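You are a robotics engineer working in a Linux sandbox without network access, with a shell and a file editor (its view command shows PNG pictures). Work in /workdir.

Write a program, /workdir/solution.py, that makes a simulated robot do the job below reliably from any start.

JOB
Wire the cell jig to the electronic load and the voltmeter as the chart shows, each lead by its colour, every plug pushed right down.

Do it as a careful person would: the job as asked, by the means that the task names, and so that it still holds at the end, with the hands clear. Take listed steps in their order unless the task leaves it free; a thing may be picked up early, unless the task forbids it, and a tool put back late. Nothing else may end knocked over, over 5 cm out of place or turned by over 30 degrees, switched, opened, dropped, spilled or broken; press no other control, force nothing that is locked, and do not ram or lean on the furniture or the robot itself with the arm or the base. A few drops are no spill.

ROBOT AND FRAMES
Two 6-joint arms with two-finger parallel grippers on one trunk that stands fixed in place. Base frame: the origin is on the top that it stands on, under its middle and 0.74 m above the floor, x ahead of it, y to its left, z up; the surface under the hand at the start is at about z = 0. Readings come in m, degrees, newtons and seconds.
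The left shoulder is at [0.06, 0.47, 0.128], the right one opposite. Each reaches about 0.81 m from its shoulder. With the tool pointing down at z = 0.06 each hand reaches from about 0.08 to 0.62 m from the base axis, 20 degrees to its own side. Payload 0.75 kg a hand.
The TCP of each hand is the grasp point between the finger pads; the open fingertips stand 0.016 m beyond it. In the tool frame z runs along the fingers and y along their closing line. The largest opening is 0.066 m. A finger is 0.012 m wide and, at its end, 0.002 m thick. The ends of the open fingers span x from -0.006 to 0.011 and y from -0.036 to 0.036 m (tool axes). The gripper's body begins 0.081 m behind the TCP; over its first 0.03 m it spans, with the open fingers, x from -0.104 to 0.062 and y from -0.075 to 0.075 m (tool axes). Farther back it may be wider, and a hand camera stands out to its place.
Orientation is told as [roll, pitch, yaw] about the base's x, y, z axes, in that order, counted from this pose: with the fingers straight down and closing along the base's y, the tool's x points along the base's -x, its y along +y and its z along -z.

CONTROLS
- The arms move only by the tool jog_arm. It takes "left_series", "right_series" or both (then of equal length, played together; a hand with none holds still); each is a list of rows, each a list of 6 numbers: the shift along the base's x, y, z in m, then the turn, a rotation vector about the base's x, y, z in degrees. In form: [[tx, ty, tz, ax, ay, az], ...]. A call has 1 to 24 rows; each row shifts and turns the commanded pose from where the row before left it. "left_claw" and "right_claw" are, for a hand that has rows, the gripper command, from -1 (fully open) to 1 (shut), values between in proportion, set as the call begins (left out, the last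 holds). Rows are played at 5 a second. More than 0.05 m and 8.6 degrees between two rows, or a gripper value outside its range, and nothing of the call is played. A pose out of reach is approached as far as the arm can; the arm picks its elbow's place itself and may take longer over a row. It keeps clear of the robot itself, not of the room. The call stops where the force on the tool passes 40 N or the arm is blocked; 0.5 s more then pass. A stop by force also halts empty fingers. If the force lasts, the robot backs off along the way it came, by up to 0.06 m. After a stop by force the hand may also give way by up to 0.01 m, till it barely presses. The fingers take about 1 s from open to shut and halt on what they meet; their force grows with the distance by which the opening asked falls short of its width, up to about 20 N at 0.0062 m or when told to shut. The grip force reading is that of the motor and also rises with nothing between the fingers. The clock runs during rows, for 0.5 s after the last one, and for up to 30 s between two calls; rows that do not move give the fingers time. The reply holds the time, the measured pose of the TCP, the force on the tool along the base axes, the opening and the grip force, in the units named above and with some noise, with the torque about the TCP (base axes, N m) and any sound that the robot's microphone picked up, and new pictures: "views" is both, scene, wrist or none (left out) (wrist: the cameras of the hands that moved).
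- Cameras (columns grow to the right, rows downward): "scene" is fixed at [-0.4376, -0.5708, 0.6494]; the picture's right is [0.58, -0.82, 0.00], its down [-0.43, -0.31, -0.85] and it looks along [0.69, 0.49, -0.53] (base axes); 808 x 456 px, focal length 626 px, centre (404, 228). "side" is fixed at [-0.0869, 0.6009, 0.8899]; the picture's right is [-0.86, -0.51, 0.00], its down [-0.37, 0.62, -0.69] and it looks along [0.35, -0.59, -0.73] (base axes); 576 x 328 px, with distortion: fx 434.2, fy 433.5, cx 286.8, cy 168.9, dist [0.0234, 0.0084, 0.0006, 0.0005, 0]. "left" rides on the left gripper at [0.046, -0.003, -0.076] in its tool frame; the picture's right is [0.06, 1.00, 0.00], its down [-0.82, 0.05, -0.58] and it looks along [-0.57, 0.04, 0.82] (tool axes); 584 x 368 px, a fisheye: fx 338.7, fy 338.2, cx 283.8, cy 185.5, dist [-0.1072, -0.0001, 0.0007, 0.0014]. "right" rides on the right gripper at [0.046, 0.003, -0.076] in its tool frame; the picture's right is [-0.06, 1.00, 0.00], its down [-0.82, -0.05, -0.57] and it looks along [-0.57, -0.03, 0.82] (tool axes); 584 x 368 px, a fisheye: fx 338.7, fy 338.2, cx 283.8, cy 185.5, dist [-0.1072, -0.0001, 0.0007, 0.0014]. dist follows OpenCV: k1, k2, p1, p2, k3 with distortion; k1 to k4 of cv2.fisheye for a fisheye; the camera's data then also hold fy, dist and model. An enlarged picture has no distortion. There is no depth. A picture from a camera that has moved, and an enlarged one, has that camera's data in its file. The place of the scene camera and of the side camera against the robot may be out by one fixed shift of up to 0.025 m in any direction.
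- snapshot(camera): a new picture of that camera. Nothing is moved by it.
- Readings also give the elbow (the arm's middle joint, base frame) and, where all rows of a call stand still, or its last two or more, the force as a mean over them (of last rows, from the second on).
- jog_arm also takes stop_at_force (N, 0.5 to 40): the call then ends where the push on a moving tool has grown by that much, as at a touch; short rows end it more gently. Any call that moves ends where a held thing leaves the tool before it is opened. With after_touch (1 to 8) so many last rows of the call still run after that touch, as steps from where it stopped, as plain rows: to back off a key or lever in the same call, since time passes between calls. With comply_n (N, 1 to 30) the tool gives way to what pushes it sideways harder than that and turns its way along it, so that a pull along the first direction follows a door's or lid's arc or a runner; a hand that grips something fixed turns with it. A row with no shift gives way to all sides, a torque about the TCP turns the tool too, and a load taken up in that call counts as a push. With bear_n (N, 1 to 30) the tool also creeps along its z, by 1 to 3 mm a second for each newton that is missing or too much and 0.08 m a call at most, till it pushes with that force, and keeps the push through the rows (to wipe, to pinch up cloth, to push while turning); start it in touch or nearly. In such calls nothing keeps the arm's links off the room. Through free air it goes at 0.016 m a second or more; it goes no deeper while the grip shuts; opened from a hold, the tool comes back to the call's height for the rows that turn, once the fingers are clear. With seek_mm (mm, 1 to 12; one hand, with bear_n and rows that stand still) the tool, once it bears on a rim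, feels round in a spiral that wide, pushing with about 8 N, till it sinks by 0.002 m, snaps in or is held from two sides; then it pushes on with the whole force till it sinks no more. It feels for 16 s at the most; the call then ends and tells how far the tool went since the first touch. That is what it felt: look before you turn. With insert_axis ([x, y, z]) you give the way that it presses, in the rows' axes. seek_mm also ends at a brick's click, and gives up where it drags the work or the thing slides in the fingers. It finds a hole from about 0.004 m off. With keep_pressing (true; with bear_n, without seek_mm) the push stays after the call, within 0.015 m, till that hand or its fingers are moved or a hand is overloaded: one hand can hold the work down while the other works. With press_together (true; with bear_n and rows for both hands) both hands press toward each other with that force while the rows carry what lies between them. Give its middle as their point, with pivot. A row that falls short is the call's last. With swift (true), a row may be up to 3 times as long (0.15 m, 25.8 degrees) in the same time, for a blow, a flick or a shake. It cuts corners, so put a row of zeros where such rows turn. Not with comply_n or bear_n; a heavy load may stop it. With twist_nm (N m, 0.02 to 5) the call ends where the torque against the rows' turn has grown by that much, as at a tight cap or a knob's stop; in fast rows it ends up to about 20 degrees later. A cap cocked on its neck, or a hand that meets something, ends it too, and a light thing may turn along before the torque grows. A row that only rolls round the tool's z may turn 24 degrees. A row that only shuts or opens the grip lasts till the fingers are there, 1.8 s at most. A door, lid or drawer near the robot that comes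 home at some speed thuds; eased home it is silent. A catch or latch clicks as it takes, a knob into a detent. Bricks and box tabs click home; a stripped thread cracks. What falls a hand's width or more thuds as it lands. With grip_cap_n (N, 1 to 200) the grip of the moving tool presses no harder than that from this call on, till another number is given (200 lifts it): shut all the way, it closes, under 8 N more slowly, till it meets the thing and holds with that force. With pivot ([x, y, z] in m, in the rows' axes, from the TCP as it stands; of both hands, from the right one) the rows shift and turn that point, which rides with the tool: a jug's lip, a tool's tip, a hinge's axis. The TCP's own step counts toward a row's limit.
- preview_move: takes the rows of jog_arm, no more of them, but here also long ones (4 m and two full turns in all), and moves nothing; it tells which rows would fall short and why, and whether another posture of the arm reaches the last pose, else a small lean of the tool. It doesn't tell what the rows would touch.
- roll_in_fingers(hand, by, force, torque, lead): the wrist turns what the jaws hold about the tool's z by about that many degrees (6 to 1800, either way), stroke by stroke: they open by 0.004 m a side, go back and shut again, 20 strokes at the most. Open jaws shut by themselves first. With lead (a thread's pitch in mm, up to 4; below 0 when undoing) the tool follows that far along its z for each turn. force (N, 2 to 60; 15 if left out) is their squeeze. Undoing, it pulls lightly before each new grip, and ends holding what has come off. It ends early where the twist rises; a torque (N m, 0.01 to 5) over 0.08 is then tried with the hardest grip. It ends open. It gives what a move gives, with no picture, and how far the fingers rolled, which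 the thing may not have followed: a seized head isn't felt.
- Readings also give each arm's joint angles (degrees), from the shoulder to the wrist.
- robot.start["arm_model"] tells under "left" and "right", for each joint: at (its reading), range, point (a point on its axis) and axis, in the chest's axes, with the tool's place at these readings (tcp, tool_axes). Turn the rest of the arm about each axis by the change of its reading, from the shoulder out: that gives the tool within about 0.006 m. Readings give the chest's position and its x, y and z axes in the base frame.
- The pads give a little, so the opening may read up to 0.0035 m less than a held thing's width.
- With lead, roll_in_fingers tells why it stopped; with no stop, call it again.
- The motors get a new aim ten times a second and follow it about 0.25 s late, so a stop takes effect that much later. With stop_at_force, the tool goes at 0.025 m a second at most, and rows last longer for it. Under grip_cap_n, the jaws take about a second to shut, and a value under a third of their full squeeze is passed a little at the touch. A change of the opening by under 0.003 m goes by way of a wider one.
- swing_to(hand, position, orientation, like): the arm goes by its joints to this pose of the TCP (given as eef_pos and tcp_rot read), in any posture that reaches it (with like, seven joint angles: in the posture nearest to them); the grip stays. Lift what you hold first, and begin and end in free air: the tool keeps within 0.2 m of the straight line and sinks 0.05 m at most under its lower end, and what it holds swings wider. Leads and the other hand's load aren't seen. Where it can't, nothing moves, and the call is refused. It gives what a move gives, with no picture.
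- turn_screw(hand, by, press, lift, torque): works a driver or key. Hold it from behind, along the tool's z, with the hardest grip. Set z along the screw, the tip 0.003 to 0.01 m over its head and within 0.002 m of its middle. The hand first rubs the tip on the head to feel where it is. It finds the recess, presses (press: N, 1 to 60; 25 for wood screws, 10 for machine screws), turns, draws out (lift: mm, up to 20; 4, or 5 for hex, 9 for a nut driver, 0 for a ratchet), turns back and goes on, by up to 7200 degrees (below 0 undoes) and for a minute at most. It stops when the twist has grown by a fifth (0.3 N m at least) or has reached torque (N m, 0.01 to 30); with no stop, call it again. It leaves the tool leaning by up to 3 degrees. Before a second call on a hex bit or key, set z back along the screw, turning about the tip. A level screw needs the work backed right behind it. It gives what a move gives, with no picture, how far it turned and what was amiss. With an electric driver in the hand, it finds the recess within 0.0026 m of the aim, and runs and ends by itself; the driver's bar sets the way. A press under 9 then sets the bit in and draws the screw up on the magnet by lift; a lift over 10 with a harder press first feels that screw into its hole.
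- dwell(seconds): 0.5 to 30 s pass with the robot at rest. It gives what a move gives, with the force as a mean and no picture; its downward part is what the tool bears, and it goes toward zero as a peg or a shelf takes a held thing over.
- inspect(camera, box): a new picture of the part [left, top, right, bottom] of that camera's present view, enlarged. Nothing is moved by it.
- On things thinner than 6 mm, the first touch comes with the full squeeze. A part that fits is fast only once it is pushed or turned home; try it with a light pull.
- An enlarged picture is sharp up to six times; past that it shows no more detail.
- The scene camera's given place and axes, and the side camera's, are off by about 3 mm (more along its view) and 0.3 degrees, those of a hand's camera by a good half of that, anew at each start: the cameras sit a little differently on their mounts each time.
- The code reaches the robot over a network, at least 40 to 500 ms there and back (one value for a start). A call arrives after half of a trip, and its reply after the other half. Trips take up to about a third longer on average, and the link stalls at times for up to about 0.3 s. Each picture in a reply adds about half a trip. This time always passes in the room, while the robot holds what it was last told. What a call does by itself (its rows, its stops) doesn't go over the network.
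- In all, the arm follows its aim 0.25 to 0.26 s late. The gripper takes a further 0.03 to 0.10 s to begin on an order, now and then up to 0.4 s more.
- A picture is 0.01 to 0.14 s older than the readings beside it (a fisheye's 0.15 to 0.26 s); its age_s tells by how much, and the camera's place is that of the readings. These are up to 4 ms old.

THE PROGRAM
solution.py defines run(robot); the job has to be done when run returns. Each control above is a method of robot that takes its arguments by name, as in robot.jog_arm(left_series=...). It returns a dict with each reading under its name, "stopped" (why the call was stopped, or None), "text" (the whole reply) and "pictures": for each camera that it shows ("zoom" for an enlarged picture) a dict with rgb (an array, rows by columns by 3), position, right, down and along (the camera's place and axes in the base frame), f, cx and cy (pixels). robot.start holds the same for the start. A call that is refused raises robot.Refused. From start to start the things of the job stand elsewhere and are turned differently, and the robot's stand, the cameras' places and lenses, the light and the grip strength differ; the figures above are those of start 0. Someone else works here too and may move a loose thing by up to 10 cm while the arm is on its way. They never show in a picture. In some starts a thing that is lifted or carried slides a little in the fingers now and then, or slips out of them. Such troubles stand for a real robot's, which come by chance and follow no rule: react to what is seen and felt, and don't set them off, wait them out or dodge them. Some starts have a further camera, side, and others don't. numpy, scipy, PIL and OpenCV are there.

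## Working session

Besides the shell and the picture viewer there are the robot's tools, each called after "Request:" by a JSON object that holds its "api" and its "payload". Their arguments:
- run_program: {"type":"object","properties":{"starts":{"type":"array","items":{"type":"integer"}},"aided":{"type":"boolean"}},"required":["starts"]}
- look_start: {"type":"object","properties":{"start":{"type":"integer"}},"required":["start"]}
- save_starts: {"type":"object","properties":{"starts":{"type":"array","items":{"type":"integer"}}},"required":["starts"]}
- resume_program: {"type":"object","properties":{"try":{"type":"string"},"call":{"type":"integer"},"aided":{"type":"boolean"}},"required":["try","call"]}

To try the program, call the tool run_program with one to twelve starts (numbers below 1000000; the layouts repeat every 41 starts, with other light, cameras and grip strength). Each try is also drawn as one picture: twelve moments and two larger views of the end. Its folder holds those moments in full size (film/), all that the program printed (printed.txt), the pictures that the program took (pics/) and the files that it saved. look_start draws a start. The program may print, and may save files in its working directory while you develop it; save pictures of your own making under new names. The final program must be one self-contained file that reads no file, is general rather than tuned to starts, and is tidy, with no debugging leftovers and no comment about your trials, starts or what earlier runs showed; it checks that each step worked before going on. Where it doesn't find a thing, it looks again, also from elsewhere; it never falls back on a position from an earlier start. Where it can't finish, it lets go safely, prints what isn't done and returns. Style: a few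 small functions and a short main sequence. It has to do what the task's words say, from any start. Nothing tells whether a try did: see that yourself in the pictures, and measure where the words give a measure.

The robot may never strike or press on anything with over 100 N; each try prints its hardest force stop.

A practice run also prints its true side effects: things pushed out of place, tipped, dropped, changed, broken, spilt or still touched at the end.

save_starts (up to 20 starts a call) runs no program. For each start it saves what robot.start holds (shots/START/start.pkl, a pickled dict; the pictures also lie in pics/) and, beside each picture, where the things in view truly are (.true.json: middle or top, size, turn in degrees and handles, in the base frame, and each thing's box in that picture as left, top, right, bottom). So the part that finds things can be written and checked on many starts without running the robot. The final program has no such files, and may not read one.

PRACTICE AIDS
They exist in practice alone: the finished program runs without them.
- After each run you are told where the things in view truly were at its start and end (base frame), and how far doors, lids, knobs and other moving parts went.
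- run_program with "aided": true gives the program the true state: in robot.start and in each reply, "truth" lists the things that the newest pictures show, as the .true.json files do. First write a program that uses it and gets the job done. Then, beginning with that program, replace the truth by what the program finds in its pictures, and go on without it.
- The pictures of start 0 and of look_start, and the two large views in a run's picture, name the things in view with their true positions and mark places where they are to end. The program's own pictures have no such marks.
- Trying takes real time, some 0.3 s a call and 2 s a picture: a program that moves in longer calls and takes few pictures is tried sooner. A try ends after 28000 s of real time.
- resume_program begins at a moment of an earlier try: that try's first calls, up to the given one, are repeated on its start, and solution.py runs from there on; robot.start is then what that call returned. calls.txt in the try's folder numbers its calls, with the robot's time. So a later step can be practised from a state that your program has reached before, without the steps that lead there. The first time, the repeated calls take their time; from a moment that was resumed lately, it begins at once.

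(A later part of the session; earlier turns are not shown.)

```bash
cd /workdir && cat src/e_plan.py src/f_work.py
```

```text
# ---------------------------------------------------------------- planning

FINGERTIP = 0.016
# Balls (x, y, z, radius in the tool frame) that cover the nearly shut fingers, and the rest of the hand.
FINGER_BALLS = [(0, side * y, z, radius) for side in (-1, 1) for y, z, radius in
                ((0.016, 0.01, 0.005), (0.021, -0.015, 0.009), (0.026, -0.04, 0.013), (0.03, -0.065, 0.017))]
HAND_BALLS = ([(0, y, -0.096, 0.02) for y in np.linspace(-0.057, 0.057, 5)]
              + [(0.046, 0, -0.088, 0.018), (-0.05, 0, -0.11, 0.025), (-0.082, 0, -0.112, 0.03),
                 (0, 0, -0.14, 0.04), (0, 0, -0.2, 0.04)])
BALLS = np.array(FINGER_BALLS + HAND_BALLS)
DETOUR = 4  # the cost of laying a plug down to grip it anew
TOWING_LENGTH = 0.35


class Style(NamedTuple):
    """A way to grip a lying plug, told by the angles of the hand."""
    pitch: int = 126
    yaw: int = 0
    roll: int = 0

    @property
    def makeshift(self):
        """Such a grip cannot stand the plug up, only bring it to a better place."""
        return self.pitch < 110

    @property
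    def cost(self):
        lean = {126: 0, 121: 0.3, 116: 0.9, 100: DETOUR + 0.5, 85: DETOUR + 0.8}[self.pitch]
        return lean + (((self.yaw + 90) % 180 - 90) / 20) ** 2 + (self.roll / 14) ** 2

    def pose(self, height=0.0):
        """The pose of the TCP in the frame of the plug, with so far left to go down."""
        slant = about("z", self.yaw) @ about("x", self.roll)
        axes = slant @ tool_axes(180, self.pitch)
        return Pose(height * slant[:, 2] - 0.002 * UP - FINGERTIP * axes[:, 2], axes)


STYLES = sorted((style for style in itertools.starmap(Style, itertools.product(
    (126, 121, 116, 100, 85), [*range(-24, 25, 8), *range(156, 205, 8)], range(-21, 22, 7)))
    if style.makeshift or style.yaw < 90), key=lambda style: style.cost)


def upright(ring, azimuth, height, back=0.0):
    """A plug that stands with its tip so high over a ring, for a hand that points toward the azimuth."""
    axes = swing(UP, ring.R[:, 2]) @ about("z", azimuth + 180) @ about("y", 90)
    return Pose(ring.p + axes @ [-TIP - height, 0, back], axes)


def strain(obstacles, arm, pose):
    """The cost of a pose: it grows near joint limits and near obstacles."""
    margins = arm.margins(pose)
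    if margins.min() < 0:
        return np.inf
    centres = pose.to_base(BALLS[:, :3])
    centres = np.r_[centres, np.linspace(centres[-1], arm.elbow_at(arm.angles(pose)), 6)[1:]]
    radii = np.r_[BALLS[:, 3], [0.035] * 5]
    if np.any(arm.foot.distance(centres) < radii):
        return np.inf
    gaps = [(centres[:, 2] - radii)[len(FINGER_BALLS):].min()] + [min(block.distance(centres) - radii) for block in obstacles]
    return 3 * np.sum((1 - margins / JOINT_COMFORT).clip(0) ** 2) + np.sum(((0.018 - np.array(gaps)).clip(0) / 0.01) ** 2)


def best_grip(bench, arm, plug):
    """The cheapest grip on a lying plug, as (cost, style)."""
    obstacles, best = bench.obstacles(), (np.inf, None)
    for style in itertools.takewhile(lambda style: style.cost < best[0], STYLES):
        cost = style.cost + sum((tried == style) + 1.5 * (tried.makeshift == style.makeshift)
                                for hand, tried in bench.fumbles if tried and hand is arm)
        if cost < best[0]:
            pose, over = plug @ style.pose(), plug @ style.pose(0.045)
            if arm.margins(over).min() > 0 and abs(arm.angles(over) - arm.angles(pose)).max() < 60:
                best = min(best, (cost + strain(obstacles, arm, pose), style), key=lambda option: option[0])
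    return best


def best_hold(bench, arm, plug, cable, styles=(Style(85), Style(100), Style(85, 180), Style(100, 180))):
    """Where and how to take a cable so as to move its plug, as (place, style)."""
    def cost(option):
        place, style = option
        return (sum(strain(obstacles, arm, place @ style.pose(height)) for height in (0, 0.07))
                + ((np.linalg.norm(place.p - plug.p) - 0.08) / 0.05) ** 2)
    obstacles = bench.obstacles()
    return min(itertools.product(cable, styles), key=cost)


def best_approach(bench, arm, socket, grip):
    """The cheapest way for the hand to point at a socket, as (cost, azimuth)."""
    def cost(azimuth):
        poses = [upright(level(socket.place), azimuth, *stage) @ grip for stage in ((-0.017, 0), (0.04, 0.08))]
        room = min(np.linalg.norm((pose.p - HAND * pose.R[:, 2] - arm.shoulder)[:2]) for pose in poses)
        stretch = sum(np.linalg.norm(poses[1].p - place) for place in bench.anchors(socket.colour))
        return (sum(strain(obstacles, arm, pose) for pose in poses) + (max(0, 0.19 - room) / 0.04) ** 2
                + (max(0, stretch - 0.32) / 0.03) ** 2 + (azimuth / 70) ** 2 + bench.doubts[arm, socket, round(azimuth / 30)])
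    obstacles = bench.obstacles()
    return min((cost(azimuth), azimuth) for azimuth in range(-110, 111, 5))


def best_arm(bench, plug, socket):
    """The arm that takes the plug to the socket most easily, as (cost, arm)."""
    options = []
    for arm in bench.arms:
        cost, style = best_grip(bench, arm, plug)
        if style and not style.makeshift:
            cost += min(best_approach(bench, arm, socket, Style(style.pitch).pose())[0], DETOUR)
        options.append((min(cost, 20 + np.linalg.norm(plug.p - arm.shoulder)), arm))
    return min(options, key=lambda option: option[0])


def towed(plug, socket):
    """Where a plug will lie once the other end of its lead has been carried to the socket."""
    away = (plug.p - socket.place) * [1, 1, 0]
    slack = TOWING_LENGTH - np.linalg.norm(away)
    return plug if slack > 0 else level(plug.p + slack * unit(away), heading(away))


def next_job(bench, colour):
    """Which end of the lead to do now, as (arm, plug, socket). An awkward end should not wait to be nudged."""
    plugs, sockets = find_plugs(bench, colour), bench.free(colour)
    if not plugs:
        raise Setback(f"no loose {colour} plug is to be seen")
    if len(plugs) < len(sockets):
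        sockets = [sockets[int(plugs[0].R[1, 0] < 0)]]
    ends, options = list(zip(plugs, sockets)), []
    for (plug, socket), (other_plug, other_socket) in zip(ends, reversed(ends)):
        cost, arm = best_arm(bench, plug, socket)
        first = cost  #dev
        if other_socket is not socket:
            later = towed(other_plug, socket)
            cost += (1.3 if later is other_plug else 0.7) * min(best_arm(bench, later, other_socket)[0], 10)
            cost += ((np.linalg.norm(other_plug.p - socket.place) - 0.3) / 0.1) ** 2
        options.append((cost, arm, plug, socket))
        note("  option", socket, arm.name, "%.1f %.1f" % (first, cost))  #dev
    return min(options, key=lambda option: option[0])[1:]


def best_spot(bench, arm, socket, grip):
    """A pose on the bench where the held plug can be laid down, and taken up well for its socket."""
    obstacles, here, colour = bench.obstacles(), arm.pose.p, socket.colour
    anchor = (bench.anchors(colour) + [plug.p for plug in bench.loose[colour]] + [here * [1, -1, 1]])[0]
    others = [plug.p for plugs in bench.loose.values() for plug in plugs]
    onward = {each: min(best_approach(bench, each, socket, Style().pose())[0], 20) for each in bench.arms}
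    best = (np.inf, level([*here[:2], LYING], heading((arm.pose @ grip.inverse()).R[:, 1]) - 90))
    for x, y, turn in itertools.product(np.arange(0.1, 0.34, 0.03), np.arange(-0.33, 0.34, 0.03), range(-60, 61, 20)):
        spot = level([x, y, LYING], heading([x, y] - anchor[:2]) + turn)
        cost = ((turn / 40) ** 2 + 4 * np.linalg.norm(spot.p - here) + ((np.linalg.norm(spot.p - anchor) - 0.29) / 0.06) ** 4
                + sum(3 for other in others if np.linalg.norm(spot.p - other) < 0.06))
        if cost < best[0]:
            cost += strain(obstacles, arm, spot @ grip)
            cost += min(strain(obstacles, each, spot @ Style().pose()) + onward[each] for each in bench.arms)
            best = min(best, (cost, spot), key=lambda option: option[0])
    note("  spot cost %.1f" % best[0])  #dev
    return best[1]


# ---------------------------------------------------------------- handling

GRIP_OPENING = 0.028
TOUCH = 8.5  # N: an upward force that is more than the joints' friction
HARDEST_PUSH = 33  # N
CAMERA = np.array([0.046, 0, -0.076])  # in the tool frame
PIN_LENGTH = TIP - BODY[0] / 2


def holding(arm):
    return 0.0105 < arm.width < 0.0145


def sight_lying(arm, view, colour, plug, span, least=0.45):
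    """Measure a plug on the bench. Its roll is left out: the fingers will square it."""
    plug = track(view, PlugShape, colour, level(plug.p, heading(plug.R[:, 0])), span, least)
    note("   lying q%.2f" % plug.q, mm(plug.p), angles(plug), "fingertip at", mm(plug.to_local(arm.pose.to_base([0, 0, FINGERTIP]))), "F", arm.force, true_plug(colour, plug.p))  #dev
    return Pose(plug.p, about("z", heading(plug.R[:, 0])) @ about("y", -np.degrees(np.arcsin(plug.R[2, 0]))))


def sight_held(arm, view, colour, grip, settled=False):
    """Measure the plug in the fingers; gives the pose of the TCP in the plug's frame.

    Clutter behind the pin spoils the measure, so a settled grip is kept unless the plug has plainly slid.
    """
    if not holding(arm):
        raise Setback(f"the {colour} plug is not in the fingers")
    last = arm.pose @ grip.inverse()
    plug, agreement = fit(view, HeldShape, colour, last, (0.7, 1, 0.03, 0.1, 0.1, 1) if settled else (0.7, 2, 3, 0.1, 5, 2))
    bar = agreement + (0.12 if settled else 0.03)
    lost = agreement < (0.22 if settled else 0.45)
    for pitch, slide in itertools.product(range(-40, 41, 8) if lost else (0, -8, 8), (0, -0.008, 0.008) if lost else [0]):
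        slid, share = fit(view, HeldShape, colour, last @ Pose([slide, 0, 0], about("y", pitch)), (5, 2, 3, 0.1, 8, 2))
        if (score := share - abs(pitch) / 400 - 4 * abs(slide)) > bar:
            plug, agreement, bar = slid, share, score
    note_fit(view, HeldShape, plug, 0, agreement)  #dev
    if agreement < 0.12:
        raise Setback(f"the {colour} plug sits badly in the fingers")
    grip = plug.inverse() @ arm.pose
    grip.q = agreement  #dev
    return grip


def choose_grip(bench, arm, plug):
    """The way to grip a lying plug, or None where the cable is the better hold: for want of room, or after fumbles."""
    cost, style = best_grip(bench, arm, plug)
    note(" pick", arm.name, "cost %.1f" % cost, style and tuple(style), mm(plug.p))  #dev
    return style if cost < 9 + sum(-2 if tried else 5 for _, tried in bench.fumbles) else None


def hover(bench, arm, colour, plug, style):
    """Bring the hand over a lying plug; gives the plug as seen from there, and the way to grip it, if any."""
    bring(bench, arm, above(arm, plug @ style.pose(0.04), 0.065), opening=FULL_OPENING)
    view = arm.look(WIDE)
    seen = sight_lying(arm, view, colour, plug, 0.06, least=0.54)
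    place = np.r_[(seen.p - drift(bench, view, seen.p))[:2], np.clip(plug.p[2], seen.p[2] - 0.012, seen.p[2] + 0.012)]
    style = choose_grip(bench, arm, Pose(place, seen.R))
    if style and abs(arm.angles(seen @ style.pose()) - arm.joints).max() > 60:
        arm.move(above(arm, seen @ style.pose(0.04), 0.05))
        seen = sight_lying(arm, arm.look(WIDE), colour, seen, 0.03)
    return seen, style


def lower(arm, goal):
    """Steer down to the goal. Tells whether the fingers have touched something, and takes the push off if so."""
    arm.steer(goal, step=min(0.009, 25 / arm.stiffness()))
    touched = arm.force[2] > TOUCH
    if touched:
        note("  touched", arm.force)  #dev
        arm.move(arm.aim.shifted((arm.force[2] - 3) / arm.stiffness() * UP))
    return touched


def close_in(arm, colour, plug, style):
    """Lower the fingers round a lying plug, measuring it at each stage. Gives by how much they miss their place."""
    arm.steer(above(arm, plug @ style.pose(0.055)), opening=0.04)
    plug = sight_lying(arm, arm.look(NEAR), colour, plug, 0.02)
    arm.grip(GRIP_OPENING)
    for stage, height in enumerate((0.018, 0, 0, 0, 0)):
        touched = lower(arm, plug @ style.pose(height))
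        plug = sight_lying(arm, arm.look(NEAR), colour, plug, 0.02)
        miss = plug.to_local(arm.pose.to_base(FINGERTIP * UP)) - style.pose().to_base(FINGERTIP * UP)
        if np.all(np.abs(miss) < ([0.006, 0.008, 0.006] if touched or stage == 4 else [0.003, 0.005, 0.002])):
            return miss
        if touched:
            arm.steer(arm.pose.shifted(0.003 * UP))
            if miss[2] > height + 0.012:
                break
    raise Setback(f"the fingers did not get round the {colour} plug")


def take_plug(arm, colour, plug, style):
    """Grip a lying plug and lift it; gives the pose of the TCP in the plug's frame."""
    miss = close_in(arm, colour, plug, style)
    arm.grip(0)
    note("  closed w %.1f miss" % (arm.width * 1000), mm(miss))  #dev
    if not holding(arm):
        raise Setback(f"no clean grip on the {colour} plug")
    clear = arm.aim.shifted(plug.R @ (style.pose(0.04).p - style.pose().p))
    arm.move(clear, above(arm, clear, 0.05), step=0.02)
    return Style(style.pitch, 180 * (style.yaw > 90)).pose().shifted(miss * [1, 0, 1])


def take_cable(bench, arm, colour, end):
    """Lift the end of a lead by its cable; gives the pose of the TCP in the plug's frame."""
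    place, style = best_hold(bench, arm, end, end.cable)
    bring(bench, arm, above(arm, place @ style.pose(0.07)), opening=FULL_OPENING)
    view = arm.look(WIDE)
    cable = max((trace_cable(view, colour, place @ level([0.025, y, 0])) for y in np.linspace(-0.04, 0.04, 41)), key=len)
    note("  retry: cable", mm(place.p), tuple(style), len(cable))  #dev
    if len(cable) < 4:
        raise Setback(f"lost sight of the {colour} cable")
    place, style = best_hold(bench, arm, end, cable[1:], [style])
    arm.steer(above(arm, place @ style.pose(0.055)), opening=0.034)
    for height in np.arange(0.03, -0.03, -min(0.006, 15 / arm.stiffness())):
        if lower(arm, place @ style.pose(height)):
            break
    arm.grip(0)
    note("  closed w %.1f at" % (arm.width * 1000), mm(place.p))  #dev
    if arm.width < 0.001:
        raise Setback(f"no grip on the {colour} cable")
    arm.move(above(arm, arm.aim, 0.08), step=0.02)
    return style.pose().shifted([-np.linalg.norm(place.p - end.p), 0, 0])


def pick_up(bench, arm, colour, end):
    """Lift the end of a lead, by the plug if that can be; gives the pose of the TCP in the plug's frame."""
    plug, style = end, choose_grip(bench, arm, end)
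    try:
        if style:
            plug, style = hover(bench, arm, colour, end, style)
        grip = take_plug(arm, colour, plug, style) if style else take_cable(bench, arm, colour, end)
    except Setback:
        bench.fumbles.append((arm, style))
        raise
    bench.fumbles.clear()
    bench.loose[colour] = [other for other in bench.loose[colour] if other is not end]
    return grip


def show_grip(grip): return "q%.2f tip" % getattr(grip, "q", 0) + mm(grip.to_base(FINGERTIP * UP)) + " " + angles(Pose(0, grip.R @ tool_axes(180, 126).T))  #dev
def lay_down(bench, arm, socket, grip):
    """Lay the held plug on a free part of the bench."""
    spot = best_spot(bench, arm, socket, grip)
    note(" lay down at", mm(spot.p), angles(spot))  #dev
    rise(arm, 0.11)
    arm.move(above(arm, spot @ grip, 0.08), above(arm, spot @ grip, 0.025))
    lower(arm, (spot @ grip).shifted(0.003 * UP))
    bench.loose[socket.colour].append(spot)


class Insertion:
    """Steers a held plug into a socket by the hand camera."""

    def __init__(self, bench, arm, socket, grip, azimuth):
        self.bench, self.arm, self.socket, self.grip, self.azimuth = bench, arm, socket, grip, azimuth
        self.ring, self.snapped = level(socket.place), False
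        self.trail = np.zeros(3)  # from the aim to the tool, when it goes down freely

    @property
    def workable(self):
        """Whether the plug is held, and so that the camera will look down on the ring."""
        return holding(self.arm) and TIP - self.grip.to_base(CAMERA)[0] > 0.025

    @property
    def tip(self):
        """The place of the pin's tip in the frame of the ring."""
        return self.ring.to_local((self.arm.pose @ self.grip.inverse()).to_base([TIP, 0, 0]))

    @property
    def entered(self):
        return self.snapped or holding(self.arm) and self.tip[2] < -0.0035 and np.hypot(*self.tip[:2]) < 0.008

    def goal(self, height, back=0.0):
        return upright(self.ring, self.azimuth, height, back) @ self.grip

    def glide(self, height, short=0.0):
        """The pose at that height in which the camera sees the tip so far short of the hole."""
        down, _, back = unit([TIP, 0, 0] - self.grip.to_base(CAMERA))
        return self.goal(height, short - height * back / max(down, 0.28))

    def survey(self, span, box=HELD, least=0.7):
        """Look at plug and ring."""
        view = self.arm.look(box)
        self.grip = sight_held(self.arm, view, self.socket.colour, self.grip)
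        self.ring = track(view, RingShape, self.socket.colour, self.ring, span, least)
        self.tell()  #dev

    def measure(self, span=0.0):
        """Look at plug and ring from close by, taking their attitudes as known."""
        view = self.arm.look(HELD)
        self.grip = sight_held(self.arm, view, self.socket.colour, self.grip, settled=True)
        self.ring = track(view, RingShape, self.socket.colour, self.ring, span, least=0.3, slack=(8, 8, 8, 0.3, 0.3, 1))
        self.tell()  #dev
    def tell(self):  #dev
        plug = self.arm.pose @ self.grip.inverse(); A = upright(self.ring, self.azimuth, 0).R @ about("y", -90) @ about("z", 180)  #dev
        note("   ins q%.2f" % self.ring.q, "tip", mm(self.ring.R @ self.tip @ A), "tilt", np.degrees(plug.R[:, 0] @ A)[:2], "held", show_grip(self.grip), "F", self.arm.force, true_plug(self.socket.colour, plug.p))  #dev

    def advance(self, pose):
        if not self.workable:
            raise Setback(f"the {self.socket.colour} plug has slipped in the fingers")
        self.arm.steer(pose)

    def find_ring(self):
        """Carry the plug to where the ring comes into view; where it does not, tip the camera farther down."""
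        for nod, aside, least in ((0, 0, 0.7), (20, 0.03, 0.7), (35, -0.03, 0.5)):
            if self.workable:
                tipped = upright(self.ring, self.azimuth, 0.08, 0.06) @ Pose([0, aside, 0], about("y", -nod)) @ self.grip
                bring(self.bench, self.arm, tipped if nod else self.glide(0.045, short=-0.025))
                with suppress(Setback):
                    return self.survey(0.1 if nod else 0.08, WIDE, least)
        raise Setback(f"could not line the plug up with {self.socket}")

    def line_up(self):
        """Bring the tip to just over the hole. A cable may lie before it and hide the ring, so the pin hops there."""
        for height, short in ((0.032, -0.016), (0.012, 0.016)):
            self.advance(self.glide(height, short))
            with suppress(Setback):
                self.survey(0.03)
        self.advance(self.goal(0.035, back=0.025))
        self.advance(self.goal(0.03))
        for height in (0.008, 0.004, 0.003, 0.003):
            self.advance(self.goal(height))
            self.trail = self.arm.pose.p - self.arm.aim.p
            self.measure(0.015)
            if np.hypot(*self.tip[:2]) < 0.002 and self.tip[2] < 0.006:
                return

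    def enter(self):
        """Lower the pin. Where it lands beside the hole, slide it there under a light push, or feel for it."""
        self.arm.steer(self.goal(-0.004), step=0.004)
        for _ in range(8):
            self.measure()
            if self.entered:
                return
            sink = 0.005 if self.tip[2] < -0.0012 else np.clip(TOUCH - self.arm.force[2], -6, 6) / STIFFNESS
            self.arm.steer(self.goal(min(self.tip[2], 0.001) - sink), step=0.002)
        self.arm.seek(-self.ring.R[:, 2], force=10)
        self.snapped = "snap" in self.arm.heard
        self.measure()

    def push(self):
        """Push until the plug has snapped in and will go no farther, then take the push off."""
        arm, start, down = self.arm, self.arm.pose, -self.ring.R[:, 2]
        enough = HARDEST_PUSH if self.snapped else 20
        for _ in range(16):
            spare, way = HARDEST_PUSH - np.linalg.norm(arm.force), arm.pose.p - start.p
            if spare < 2 or self.snapped and arm.force[2] > enough or np.linalg.norm(np.cross(way, down)) > 0.004:
                break
            arm.steer(start.shifted((way @ down + min(0.004, spare / STIFFNESS)) * down), step=0.0025)
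            self.snapped |= "snap" in arm.heard
        note("  pushed", arm.force, self.snapped)  #dev
        arm.move(Pose(arm.pose.p - self.trail, arm.aim.R), step=0.008)

    def is_home(self):
        """Seen from so low, the ring may not show; the snap then has to do."""
        try:
            self.measure()
        except Setback:
            return self.snapped
        return self.tip[2] + PIN_LENGTH < (0.0012 if self.snapped else 0.0005)

    def regrip(self):
        """Let the standing plug right itself, and take it again by the upper half of its body."""
        plug = self.arm.pose @ self.grip.inverse()
        self.arm.grip(GRIP_OPENING)
        for _ in range(3):
            self.arm.steer(plug @ self.grip.shifted([-0.003, 0, -0.002] - self.grip.to_base(FINGERTIP * UP)), step=0.004)
        self.arm.grip(0)
        self.grip = plug.inverse() @ self.arm.pose

    def seat(self):
        """Set the pin into the hole and push the plug right down."""
        for _ in range(5):
            if not self.entered:
                self.find_ring()
            with suppress(Setback):
              try:  #dev
                if self.entered:
                    note("  retry: regrip")  #dev
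                    self.regrip()
                else:
                    self.line_up()
                    self.enter()
                if self.entered:
                    self.push()
                    if self.is_home():
                        return
              except Setback as setback: note("  retry:", setback)  #dev
            if not self.entered:
                self.arm.move(self.arm.aim.shifted(0.025 * UP))
        raise Setback(f"the plug did not go home in {self.socket}")

    def leave(self):
        self.arm.grip(GRIP_OPENING)
        self.arm.steer(self.goal(0.005, 0.025))
        self.arm.move(self.goal(0.06, 0.07), step=0.025)


def plan_insertion(bench, arm, socket, grip):
    """An insertion with the plug as it is held, or None where a new grip would serve much better."""
    grip = sight_held(arm, arm.look(HELD), socket.colour, grip)
    note("  held", show_grip(grip))  #dev
    cost, azimuth = best_approach(bench, arm, socket, grip)
    easiest = min(best_approach(bench, each, socket, Style().pose())[0] for each in bench.arms)
    note(" insert", socket, "cost %.1f az %d easiest %.1f" % (cost, azimuth, easiest))  #dev
    insertion = Insertion(bench, arm, socket, grip, azimuth)
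    return insertion if insertion.workable and cost < easiest + DETOUR else None


def plug_in(bench, colour):
    """Take one end of a lead to its socket, or at least to where it can be gripped for that."""
    if doubtful := [socket.box for socket in bench.free(colour) if bench.doubts.pop(socket, 0)]:
        find_boxes(bench, doubtful)
    arm, end, socket = next_job(bench, colour)
    grip = insertion = None
    try:
        grip = pick_up(bench, arm, colour, end)
        if holding(arm) and (insertion := plan_insertion(bench, arm, socket, grip)):
            bench.doubts.update([socket, (arm, socket, round(insertion.azimuth / 30))])
            insertion.seat()
            socket.home = True
            bench.doubts.clear()
            note("DONE", socket); note("lead", true_lead(colour))  #dev
    finally:
        if insertion and insertion.entered:
            socket.plugged = True
            insertion.leave()
        else:
            with suppress(Setback):
                if grip and arm.width > 0.001:
                    lay_down(bench, arm, socket, grip)
            arm.grip(GRIP_OPENING)
        rise(arm)


def working_order(bench):
    """Leads that lie under another come last, and a long reach across the jig before a plug stands in its way."""
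    order = ["yellow", "blue", "red", "black"] if bench.boxes[1].pose.p[1] < 0 else ["red", "yellow", "blue", "black"]
    crossings = Counter()
    with suppress(Setback):
        for view in itertools.islice(overviews(bench, []), 2):
            crossings.update(colour for colour in COLOURS for end in loose_ends(bench, view, colour)
                             if is_crossed(view, colour, end.cable))
    note("crossings", dict(crossings))  #dev
    return sorted(order, key=lambda colour: crossings[colour])


def attempt(bench, step, *arguments):
    """Run a step and tell whether it worked."""
    try:
        step(*arguments)
        return True
    except (Setback, bench.robot.Refused) as setback:
        note("SETBACK", setback); return False  #dev
        print(f"Setback: {setback}.")
        return False


def connect(bench, colour):
    """Plug in what is still loose of one lead."""
    bench.fumbles.clear()
    for _ in range(8):
        if _STATE["setbacks"] >= 8: break  #dev
        if bench.free(colour):
            attempt(bench, plug_in, bench, colour)


def run(robot):
    bench = Bench(robot)
    for arm in sorted(bench.arms, key=lambda arm: -abs(arm.pose.p[1])):
        attempt(bench, park, arm)
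    if any(attempt(bench, find_boxes, bench, bench.boxes) for _ in range(3)):
        for colour in working_order(bench) * 3:
            connect(bench, colour)
    for arm in bench.arms:
        attempt(bench, park, arm)
    for socket in bench.sockets:
        if not socket.home:
            print(f"Not done: {socket} has no plug pushed right down.")
```

```bash
cd /workdir && cat src/a_head.py src/b_arm.py src/d_bench.py
```

```text
"""Wire the cell jig to the electronic load and the voltmeter with four banana leads.

A lying plug is taken with the hand leaning back, so that a quarter turn stands it upright.
The hand camera then measures plug and socket ring together and steers the pin into the hole.
"""
import itertools
from collections import Counter
from contextlib import suppress
from dataclasses import dataclass
from typing import NamedTuple

import cv2
import numpy as np
from scipy import ndimage
from scipy.spatial.transform import Rotation

UP = np.array([0.0, 0.0, 1.0])
TOOL_DOWN = np.diag([-1.0, 1.0, -1.0])


# ---------------------------------------------------------------- geometry

def unit(v):
    return v / np.linalg.norm(v, axis=-1, keepdims=True)


def about(axis, degrees):
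    """Rotation matrix about the x, y or z axis."""
    i, j = {"x": (1, 2), "y": (2, 0), "z": (0, 1)}[axis]
    c, s = np.cos(np.radians(degrees)), np.sin(np.radians(degrees))
    m = np.eye(3)
    m[i, i], m[i, j], m[j, i], m[j, j] = c, -s, s, c
    return m


def turn_between(a, b):
    """Rotation vector in degrees that takes the axes a to the axes b."""
    return Rotation.from_matrix(b @ a.T).as_rotvec(degrees=True)


def swing(a, b):
    """The smallest rotation that takes the direction a to the direction b."""
    return Rotation.align_vectors([b], [a])[0].as_matrix()


def heading(v):
    return np.degrees(np.arctan2(v[1], v[0]))


def tool_axes(azimuth, pitch):
    """Fingers toward the azimuth, `pitch` degrees below level: 90 is down, more leans back."""
    return about("z", azimuth) @ about("y", pitch - 90) @ TOOL_DOWN


@dataclass
class Pose:
    p: np.ndarray
    R: np.ndarray

    def __matmul__(self, other):
        return Pose(self.p + self.R @ other.p, self.R @ other.R)

    def inverse(self):
        return Pose(-self.p @ self.R, self.R.T)

    def shifted(self, shift):
        return Pose(self.p + shift, self.R)

    def to_base(self, points):
        return self.p + np.asarray(points) @ self.R.T

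    def to_local(self, points):
        return (np.asarray(points) - self.p) @ self.R


def level(place, azimuth=0):
    return Pose(np.array(place, float), about("z", azimuth))


class Block(NamedTuple):
    """A box with these half sizes, widened all round its z axis by `rounding`."""
    pose: Pose
    half: list
    rounding: float = 0

    def distance(self, points):
        beyond = np.abs(self.pose.to_local(points)) - self.half
        across = signed_length(beyond[..., 0], beyond[..., 1]) - self.rounding
        return signed_length(across, beyond[..., 2])


def signed_length(a, b):
    """The distance from a corner whose two faces are a and b away; below 0 inside it."""
    return np.hypot(np.maximum(a, 0), np.maximum(b, 0)) + np.minimum(np.maximum(a, b), 0)


class Setback(Exception):
    """A step did not work out."""


# ---------------------------------------------------------------- arms

UPPER_ARM, UPPER_ARM_LEAN, FOREARM, HAND = 0.3059, 11.23, 0.3, 0.1997
WRIST_TO_TOOL = about("y", 90)
JOINT_LIMITS = np.array([[-172, -100, 32, -172, 0, -173], [172, 68, 160, 172, 123, 173]])
JOINT_COMFORT = np.array([[12, 12, 22, 30, 40, 45], [12, 12, 12, 30, 10, 45]])  # degrees best kept from the limits
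FULL_OPENING = 0.066
STIFFNESS = 2000  # N/m with which a slanting tool follows its aim


class Arm:
    """One arm: its readings, the pose it was last told (`aim`) and its moves."""

    def __init__(self, robot, name):
        self.robot, self.name = robot, name
        self.side = 1 if name == "left" else -1
        self.shoulder = np.add(robot.start["chest position"], robot.start["arm_model"][name]["point"][1])
        self.foot = Block(level(self.shoulder * [1, 1, 0]), [0, 0, 0.083], 0.13)
        self.read(robot.start)
        self.aim, self.windup = self.pose, np.zeros(6)
        self.mount = View(robot.start["pictures"][name]).eye.inverse() @ self.pose

    def read(self, reply):
        turn = Rotation.from_euler("xyz", reply[self.name + "_tcp_rot"], degrees=True)
        self.pose = Pose(np.array(reply[self.name + "_eef_pos"]), turn.as_matrix() @ TOOL_DOWN)
        self.joints = np.delete(reply[self.name + "_joint angles"], 2)
        self.joints[[0, 3, 5]] *= -self.side
        self.width = reply[self.name + "_width"]
        self.force = np.array(reply[self.name + "_force"])
        self.heard = str(reply.get("heard", ""))
        self.reply = reply  #dev

    def elbow_at(self, q):
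        return self.shoulder + about("z", q[0]) @ about("y", q[1] + UPPER_ARM_LEAN) @ UP * UPPER_ARM

    def pose_at(self, q):
        forearm = about("z", q[0]) @ about("y", q[1] + q[2] - 90)
        axes = forearm @ about("x", q[3]) @ about("y", q[4]) @ about("x", q[5]) @ WRIST_TO_TOOL
        return Pose(self.elbow_at(q) + FOREARM * forearm[:, 0] + HAND * axes[:, 2], axes)

    def angles(self, pose):
        """Joint angles for a pose of the TCP, whether within the joints' ranges or not."""
        wrist = pose.p - HAND * pose.R[:, 2] - self.shoulder
        span = np.linalg.norm(wrist)
        rise = np.degrees(np.arcsin(wrist[2] / span))
        upper, fore = (np.degrees(np.arccos(np.clip((span ** 2 + a ** 2 - b ** 2) / (2 * span * a), -1, 1)))
                       for a, b in ((UPPER_ARM, FOREARM), (FOREARM, UPPER_ARM)))
        waist, shoulder = heading(wrist), 90 - rise - upper - UPPER_ARM_LEAN
        rest = (about("z", waist) @ about("y", fore - rise)).T @ pose.R @ WRIST_TO_TOOL.T
        hand = (np.arctan2(rest[1, 0], -rest[2, 0]), np.arccos(np.clip(rest[0, 0], -1, 1)),
                np.arctan2(rest[0, 1], rest[0, 2]))
        return np.r_[waist, shoulder, fore - rise + 90 - shoulder, np.degrees(hand)]

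    def margins(self, pose):
        """Degrees left to the joints' limits; with any below 0 the pose is out of reach."""
        return (self.angles(pose) - JOINT_LIMITS) * [[1], [-1]]

    def stiction(self):
        """Degrees by which friction lets each joint trail its aim; the shoulder's grow with the reach."""
        reach = np.linalg.norm((self.pose.to_base(-0.15 * UP) - self.shoulder)[:2])
        return np.array([0.06, 0.15 + 1.3 * reach, 0.25, 0, 0, 0])

    def stiffness(self):
        """N/m with which a tool that points down follows its aim: most near the shoulder."""
        return max(STIFFNESS, 300 / np.sum((self.pose.p - self.shoulder)[:2] ** 2))

    def play(self, poses, opening=None):
        """Lead the aim through the poses. After a stop, or a row that falls short, the aim is where the tool is."""
        claw = {} if opening is None else {self.name + "_claw": 1 - 2 * opening / FULL_OPENING}
        for first in range(0, len(poses), 24):
            legs = list(itertools.pairwise([poses[first - 1] if first else self.aim] + poses[first:first + 24]))
            rows = [np.r_[b.p - a.p, turn_between(a.R, b.R)].tolist() for a, b in legs]
            reply = self.robot.jog_arm(**{self.name + "_series": rows}, **claw)
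            self.read(reply)
            for a, self.aim in legs:
                self.windup = (self.windup + self.angles(self.aim) - self.angles(a)).clip(-self.stiction(), self.stiction())
            note_move(self, reply, len(rows))  #dev
            if reply["stopped"] or "short" in reply["text"]:
                missed, self.aim = np.linalg.norm(poses[-1].p - self.pose.p), self.pose
                if reply["stopped"] or missed > 0.022:
                    raise Setback(f"the {self.name} arm did not get where it was sent")
                return

    def line(self, start, goal, step):
        """Poses along a straight line. A wide turn goes the way that the joints can follow."""
        turn = turn_between(start.R, goal.R)
        q0, q1 = self.angles(start), self.angles(goal)
        for count in itertools.count(1 + int(np.linalg.norm(goal.p - start.p) / step)):
            poses = [Pose(start.p + t * (goal.p - start.p),
                          self.pose_at(q0 + t * (q1 - q0)).R if np.linalg.norm(turn) > 25 or abs(q1 - q0).max() > 150
                          else Rotation.from_rotvec(t * turn, degrees=True).as_matrix() @ start.R)
                     for t in np.arange(1, count + 1) / count]
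            if all(np.linalg.norm(turn_between(a.R, b.R)) < 8.4 for a, b in zip([start] + poses, poses)):
                return poses

    def move(self, *goals, step=0.04, opening=None):
        legs = zip((self.aim,) + goals, goals)
        self.play([pose for a, b in legs for pose in self.line(a, b, step)] + [goals[-1]], opening)

    def steer(self, goal, step=0.015, opening=None):
        """A short, exact move: it allows for the present sag and for the friction of joints that turn back."""
        aim = Pose(goal.p + self.aim.p - self.pose.p, goal.R @ self.pose.R.T @ self.aim.R)
        windup = self.stiction() * np.tanh((self.angles(goal) - self.angles(self.pose)) / 0.1)
        if self.margins(aim).min() > -5:
            aim = self.pose_at(self.angles(aim) + windup - self.windup)
        self.move(aim, step=step, opening=opening)

    def unwind(self):
        """Where the wrist has flipped over, swing it back to the posture that the plans assume."""
        q = self.angles(self.pose)
        if abs(q - self.joints).max() > 90:
            q[[0, 3, 5]] *= -self.side
            orientation = Rotation.from_matrix(self.pose.R @ TOOL_DOWN).as_euler("xyz", degrees=True)
            with suppress(self.robot.Refused):
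                self.read(self.robot.swing_to(hand=self.name, position=self.pose.p.tolist(),
                                              orientation=orientation.tolist(), like=np.insert(q, 2, 0).tolist()))
                self.aim = self.pose
            note("  retry: unwind", q, self.joints)  #dev

    def grip(self, opening):
        self.play([self.aim], opening)

    def seek(self, direction, force):
        """Bear down in that direction, feel round for a hole and push into it."""
        reply = self.robot.jog_arm(**{self.name + "_series": [[0] * 6] * 2},
                                   bear_n=force, seek_mm=5, insert_axis=direction.tolist())
        self.read(reply)
        self.aim, self.windup = self.pose, np.zeros(6)
        note("  seek", force, self.heard, reply["stopped"], [l for l in reply["text"].split("\n") if "first touch" in l])  #dev

    def look(self, box):
        """An enlarged picture from the hand camera. The arm creeps at rest, so its pose is taken anew."""
        view = View(self.robot.inspect(camera=self.name, box=list(box))["pictures"]["zoom"])
        self.pose = view.eye @ self.mount
        return view


# ---------------------------------------------------------------- the bench

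# The chart joins the two sockets that are ringed in the same colour.
COLOURS = ("black", "blue", "red", "yellow")
# Name, height, width, distance between the sockets, and their colours from left to right.
BOXES = (("load", 0.046, 0.15, 0.05, ("red", "black")),
         ("jig", 0.034, 0.19, 0.044, ("red", "yellow", "blue", "black")),
         ("voltmeter", 0.04, 0.12, 0.05, ("blue", "yellow")))
BOX_DEPTH, FRONT_TO_SOCKETS = 0.128, 0.024
LYING = BODY[2] / 2
WIDE, NEAR, HELD = (100, 0, 468, 368), (150, 0, 420, 270), (160, 0, 400, 240)  # parts of a hand camera's view


@dataclass(eq=False)
class Box:
    """Its pose is that of the middle of its row of sockets."""
    name: str
    height: float
    width: float
    spacing: float
    colours: tuple
    pose: Pose = None

    @property
    def block(self):
        foot = self.pose @ level([BOX_DEPTH / 2 - FRONT_TO_SOCKETS, 0, -self.height])
        return Block(foot, [BOX_DEPTH / 2, self.width / 2, self.height])


@dataclass(eq=False)
class Socket:
    box: Box
    colour: str
    plugged: bool = False
    home: bool = False

    @property
    def offset(self):
        index = self.box.colours.index(self.colour)
        return np.array([0, ((len(self.box.colours) - 1) / 2 - index) * self.box.spacing, 0])

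    @property
    def place(self):
        return self.box.pose.to_base(self.offset)

    def __str__(self):
        return f"the {self.colour} socket of the {self.box.name}"


@dataclass
class LooseEnd(Pose):
    """A lying plug, with poses along its cable and how clearly it was seen."""
    cable: list
    clarity: float


class Bench:
    """The arms, and what is known of the things they work on."""

    def __init__(self, robot):
        self.robot = robot
        self.arms = [Arm(robot, "left"), Arm(robot, "right")]
        self.boxes = [Box(*entry) for entry in BOXES]
        self.sockets = [Socket(box, colour) for box in self.boxes for colour in box.colours]
        self.loose = {colour: [] for colour in COLOURS}
        self.fumbles = []  # arm and style of the grips that have failed in a row
        self.doubts = Counter()  # sockets, and ways to them, where an insertion has failed

    def free(self, colour):
        return [socket for socket in self.sockets if socket.colour == colour and not socket.plugged]

    def anchors(self, colour):
        return [socket.place for socket in self.sockets if socket.colour == colour and socket.plugged]

    def obstacles(self):
        """The robot's trunk and shoulders, the boxes, the chart and the plugs that stand in sockets."""
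        blocks = [Block(level([0, 0, 0]), [0, 0, 0.13], 0.05), Block(Pose(0.125 * UP, about("y", -18)), [0, 0, 0.5], 0.03)]
        for arm in self.arms:
            blocks += [arm.foot, Block(arm.foot.pose, [0, 0, 0.18], 0.07)]
        blocks += [box.block for box in self.boxes]
        blocks += [Block(self.boxes[1].pose @ level([0.24, 0, 0]), [0.1, 1, 0.24])]
        return blocks + [Block(level(socket.place), [0, 0, 0.056], 0.009) for socket in self.sockets if socket.plugged]


def above(arm, pose, height=0.0):
    """The pose raised by that height. Where the arm cannot lean back so far up there, it leans less."""
    options = [Pose(pose.p + height * UP, pose.R @ about("y", -less)) for less in range(0, 41, 4)]
    return next((option for option in options if arm.margins(option).min() > 3),
                max(options, key=lambda option: arm.margins(option).min()))


def lookout(arm, x, y):
    """A pose from which the hand camera has a wide view of the bench round that place."""
    place = [np.clip(x + 0.03, 0.1, 0.3), arm.side * np.clip(arm.side * y, 0.08, 0.33), 0.34]
    return above(arm, Pose(np.array(place), tool_axes(0, 106)))


def rise(arm, height=0.17):
    if arm.aim.p[2] < height - 0.01:
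        arm.move(above(arm, arm.aim, height - arm.aim.p[2]))


def park(arm):
    """Rise clear of the leads and go to the arm's own side."""
    home = lookout(arm, 0.17, arm.side)
    if np.linalg.norm(arm.aim.p - home.p) > 0.02:
        rise(arm)
        arm.move(home)


def bring(bench, arm, *goals, opening=None):
    """Send one arm somewhere, with the other one out of its way."""
    for other in bench.arms:
        if other is not arm:
            park(other)
    arm.move(*goals, opening=opening)


def overviews(bench, likely):
    """Pictures of the bench from above, from all over. Places on the list `likely`, which may grow, come first."""
    others = [(x, y) for x in (0.17, 0.27, 0.07) for y in (0.16, -0.16, -0.04, 0.04, 0.3, -0.3)]
    while others:
        x, y = (likely or others).pop(0)[:2]
        arm = bench.arms[int(y < 0)]
        rise(arm)
        bring(bench, arm, lookout(arm, x, y), opening=FULL_OPENING)
        arm.unwind()
        yield arm.look(WIDE)


def locate_boxes(bench, view, boxes):
    """Place the boxes by the pattern of their free rings, or a known box by one ring; gives those placed."""
    plane = level([0.35, view.eye.p[1], 0.04])
    rings = {colour: [ring.p for ring, agreement in sightings(view, RingShape, colour, plane, 0.22)
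                      if agreement > 0.8 and abs(ring.p[2] - plane.p[2]) < 0.05] for colour in COLOURS}
    placed = []
    for box in boxes:
        seen = [(socket, view.onto(place, box.height)) for socket in bench.sockets
                if socket.box is box and not socket.plugged for place in rings[socket.colour]]
        pairs = [((left.offset - right.offset)[1], heading(a - b) - 90, left, a)
                 for (left, a), (right, b) in itertools.combinations(seen, 2) if left is not right
                 and abs(np.linalg.norm(a - b) / (left.offset - right.offset)[1] - 1) < 0.15 and abs(heading(a - b) - 90) < 35]
        if pairs:
            _, turn, socket, place = max(pairs, key=lambda pair: pair[0])
            box.pose = level(place, turn) @ level(-socket.offset)
            placed.append(box)
            note("box", box.name, mm(box.pose.p), "%.0f" % turn, len(pairs))  #dev
        elif box.pose and (shifts := [place - socket.place for socket, place in seen
                                      if np.linalg.norm(place - socket.place) < 0.13]):
            box.pose = box.pose.shifted(min(shifts, key=np.linalg.norm))
            placed.append(box)
            note("box", box.name, mm(box.pose.p), "by one ring")  #dev
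    return placed


def find_boxes(bench, boxes):
    """Find the boxes from above, then measure each from nearby."""
    missing = list(boxes)
    for view in overviews(bench, [box.pose.p - [0.1, 0, 0] for box in boxes if box.pose]):
        placed = locate_boxes(bench, view, missing)
        missing = [box for box in missing if box not in placed]
        if not missing:
            break
    else:
        raise Setback(f"the {missing[0].name} is nowhere to be seen")
    for box in reversed(boxes):
        arm = bench.arms[int(box.pose.p[1] < 0)]
        bring(bench, arm, above(arm, Pose(box.pose.p - [0.05, 0, 0], tool_axes(0, 95)), 0.15))
        locate_boxes(bench, arm.look(WIDE), [box])


def drift(bench, view, place):
    """How far off the boxes appear in this picture, going by a free ring near the place."""
    for socket in sorted(bench.sockets, key=lambda socket: np.linalg.norm(socket.place - place)):
        if not socket.plugged and np.linalg.norm(socket.place - place) < 0.12:
            with suppress(Setback):
                return track(view, RingShape, socket.colour, level(socket.place), 0.05, least=0.7).p - socket.place
    return np.zeros(3)


def loose_ends(bench, view, colour):
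    """The plugs of one colour that show in an overview and are not in a socket.

    Other parts resemble a plug, so what is seen on a box, or without a cable, has to be much clearer.
    """
    for plug, agreement in sightings(view, PlugShape, colour, level([0.22, view.eye.p[1], LYING]), 0.3):
        seated = any(np.linalg.norm(view.onto(plug.p, socket.place[2] + 0.015) - socket.place) < 0.035
                     for socket in bench.sockets if socket.plugged and socket.colour == colour)
        support = max(box.height * (box.block.distance(view.onto(plug.p, box.height)) < 0.001) for box in bench.boxes)
        plug = level(view.onto(plug.p, support + LYING), heading(plug.R[:, 0]))
        cable = trace_cable(view, colour, plug @ level([-BOOT_END, 0, 0]))
        clarity = agreement - 0.19 * (support > 0 or len(cable) < 4)
        if not seated and clarity > 0.46:
            yield LooseEnd(plug.p, plug.R, cable or [plug @ level([-0.035, 0, 0])], clarity)


def distinct(ends):
    """One of each group of sightings that lie close together, the clearest first."""
    ends = sorted(ends, key=lambda end: -end.clarity)
    return [end for i, end in enumerate(ends) if all(np.linalg.norm(end.p - other.p) > 0.07 for other in ends[:i])]


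def find_plugs(bench, colour):
    """Look for the loose plugs of one lead, longer where they are unclear, and note the others that come into view."""
    seen, likely = {each: [] for each in COLOURS}, [plug.p for plug in bench.loose[colour]]
    for count, view in enumerate(overviews(bench, likely)):
        before = len(seen[colour])
        for each in filter(bench.free, COLOURS):
            seen[each] = distinct([*seen[each], *loose_ends(bench, view, each)])
        if sum(end.clarity > 0.58 - 0.02 * count for end in seen[colour]) >= len(bench.free(colour)):
            break
        if before < len(seen[colour]) < len(bench.free(colour)) and not likely:
            likely.append(seen[colour][0].to_base([-0.42, 0, 0]))
    for each, plugs in seen.items():
        unseen = [old for old in bench.loose[each] if all(np.linalg.norm(old.p - new.p) > 0.12 for new in plugs)]
        bench.loose[each] = (plugs + (unseen if each != colour else []))[:len(bench.free(each))]
    note("plugs", colour, count, *[mm(p.p) + " %.0f q%.2f" % (heading(p.R[:, 0]), p.clarity) for p in seen[colour]])  #dev
    return sorted(bench.loose[colour], key=lambda plug: -plug.p[1])
```

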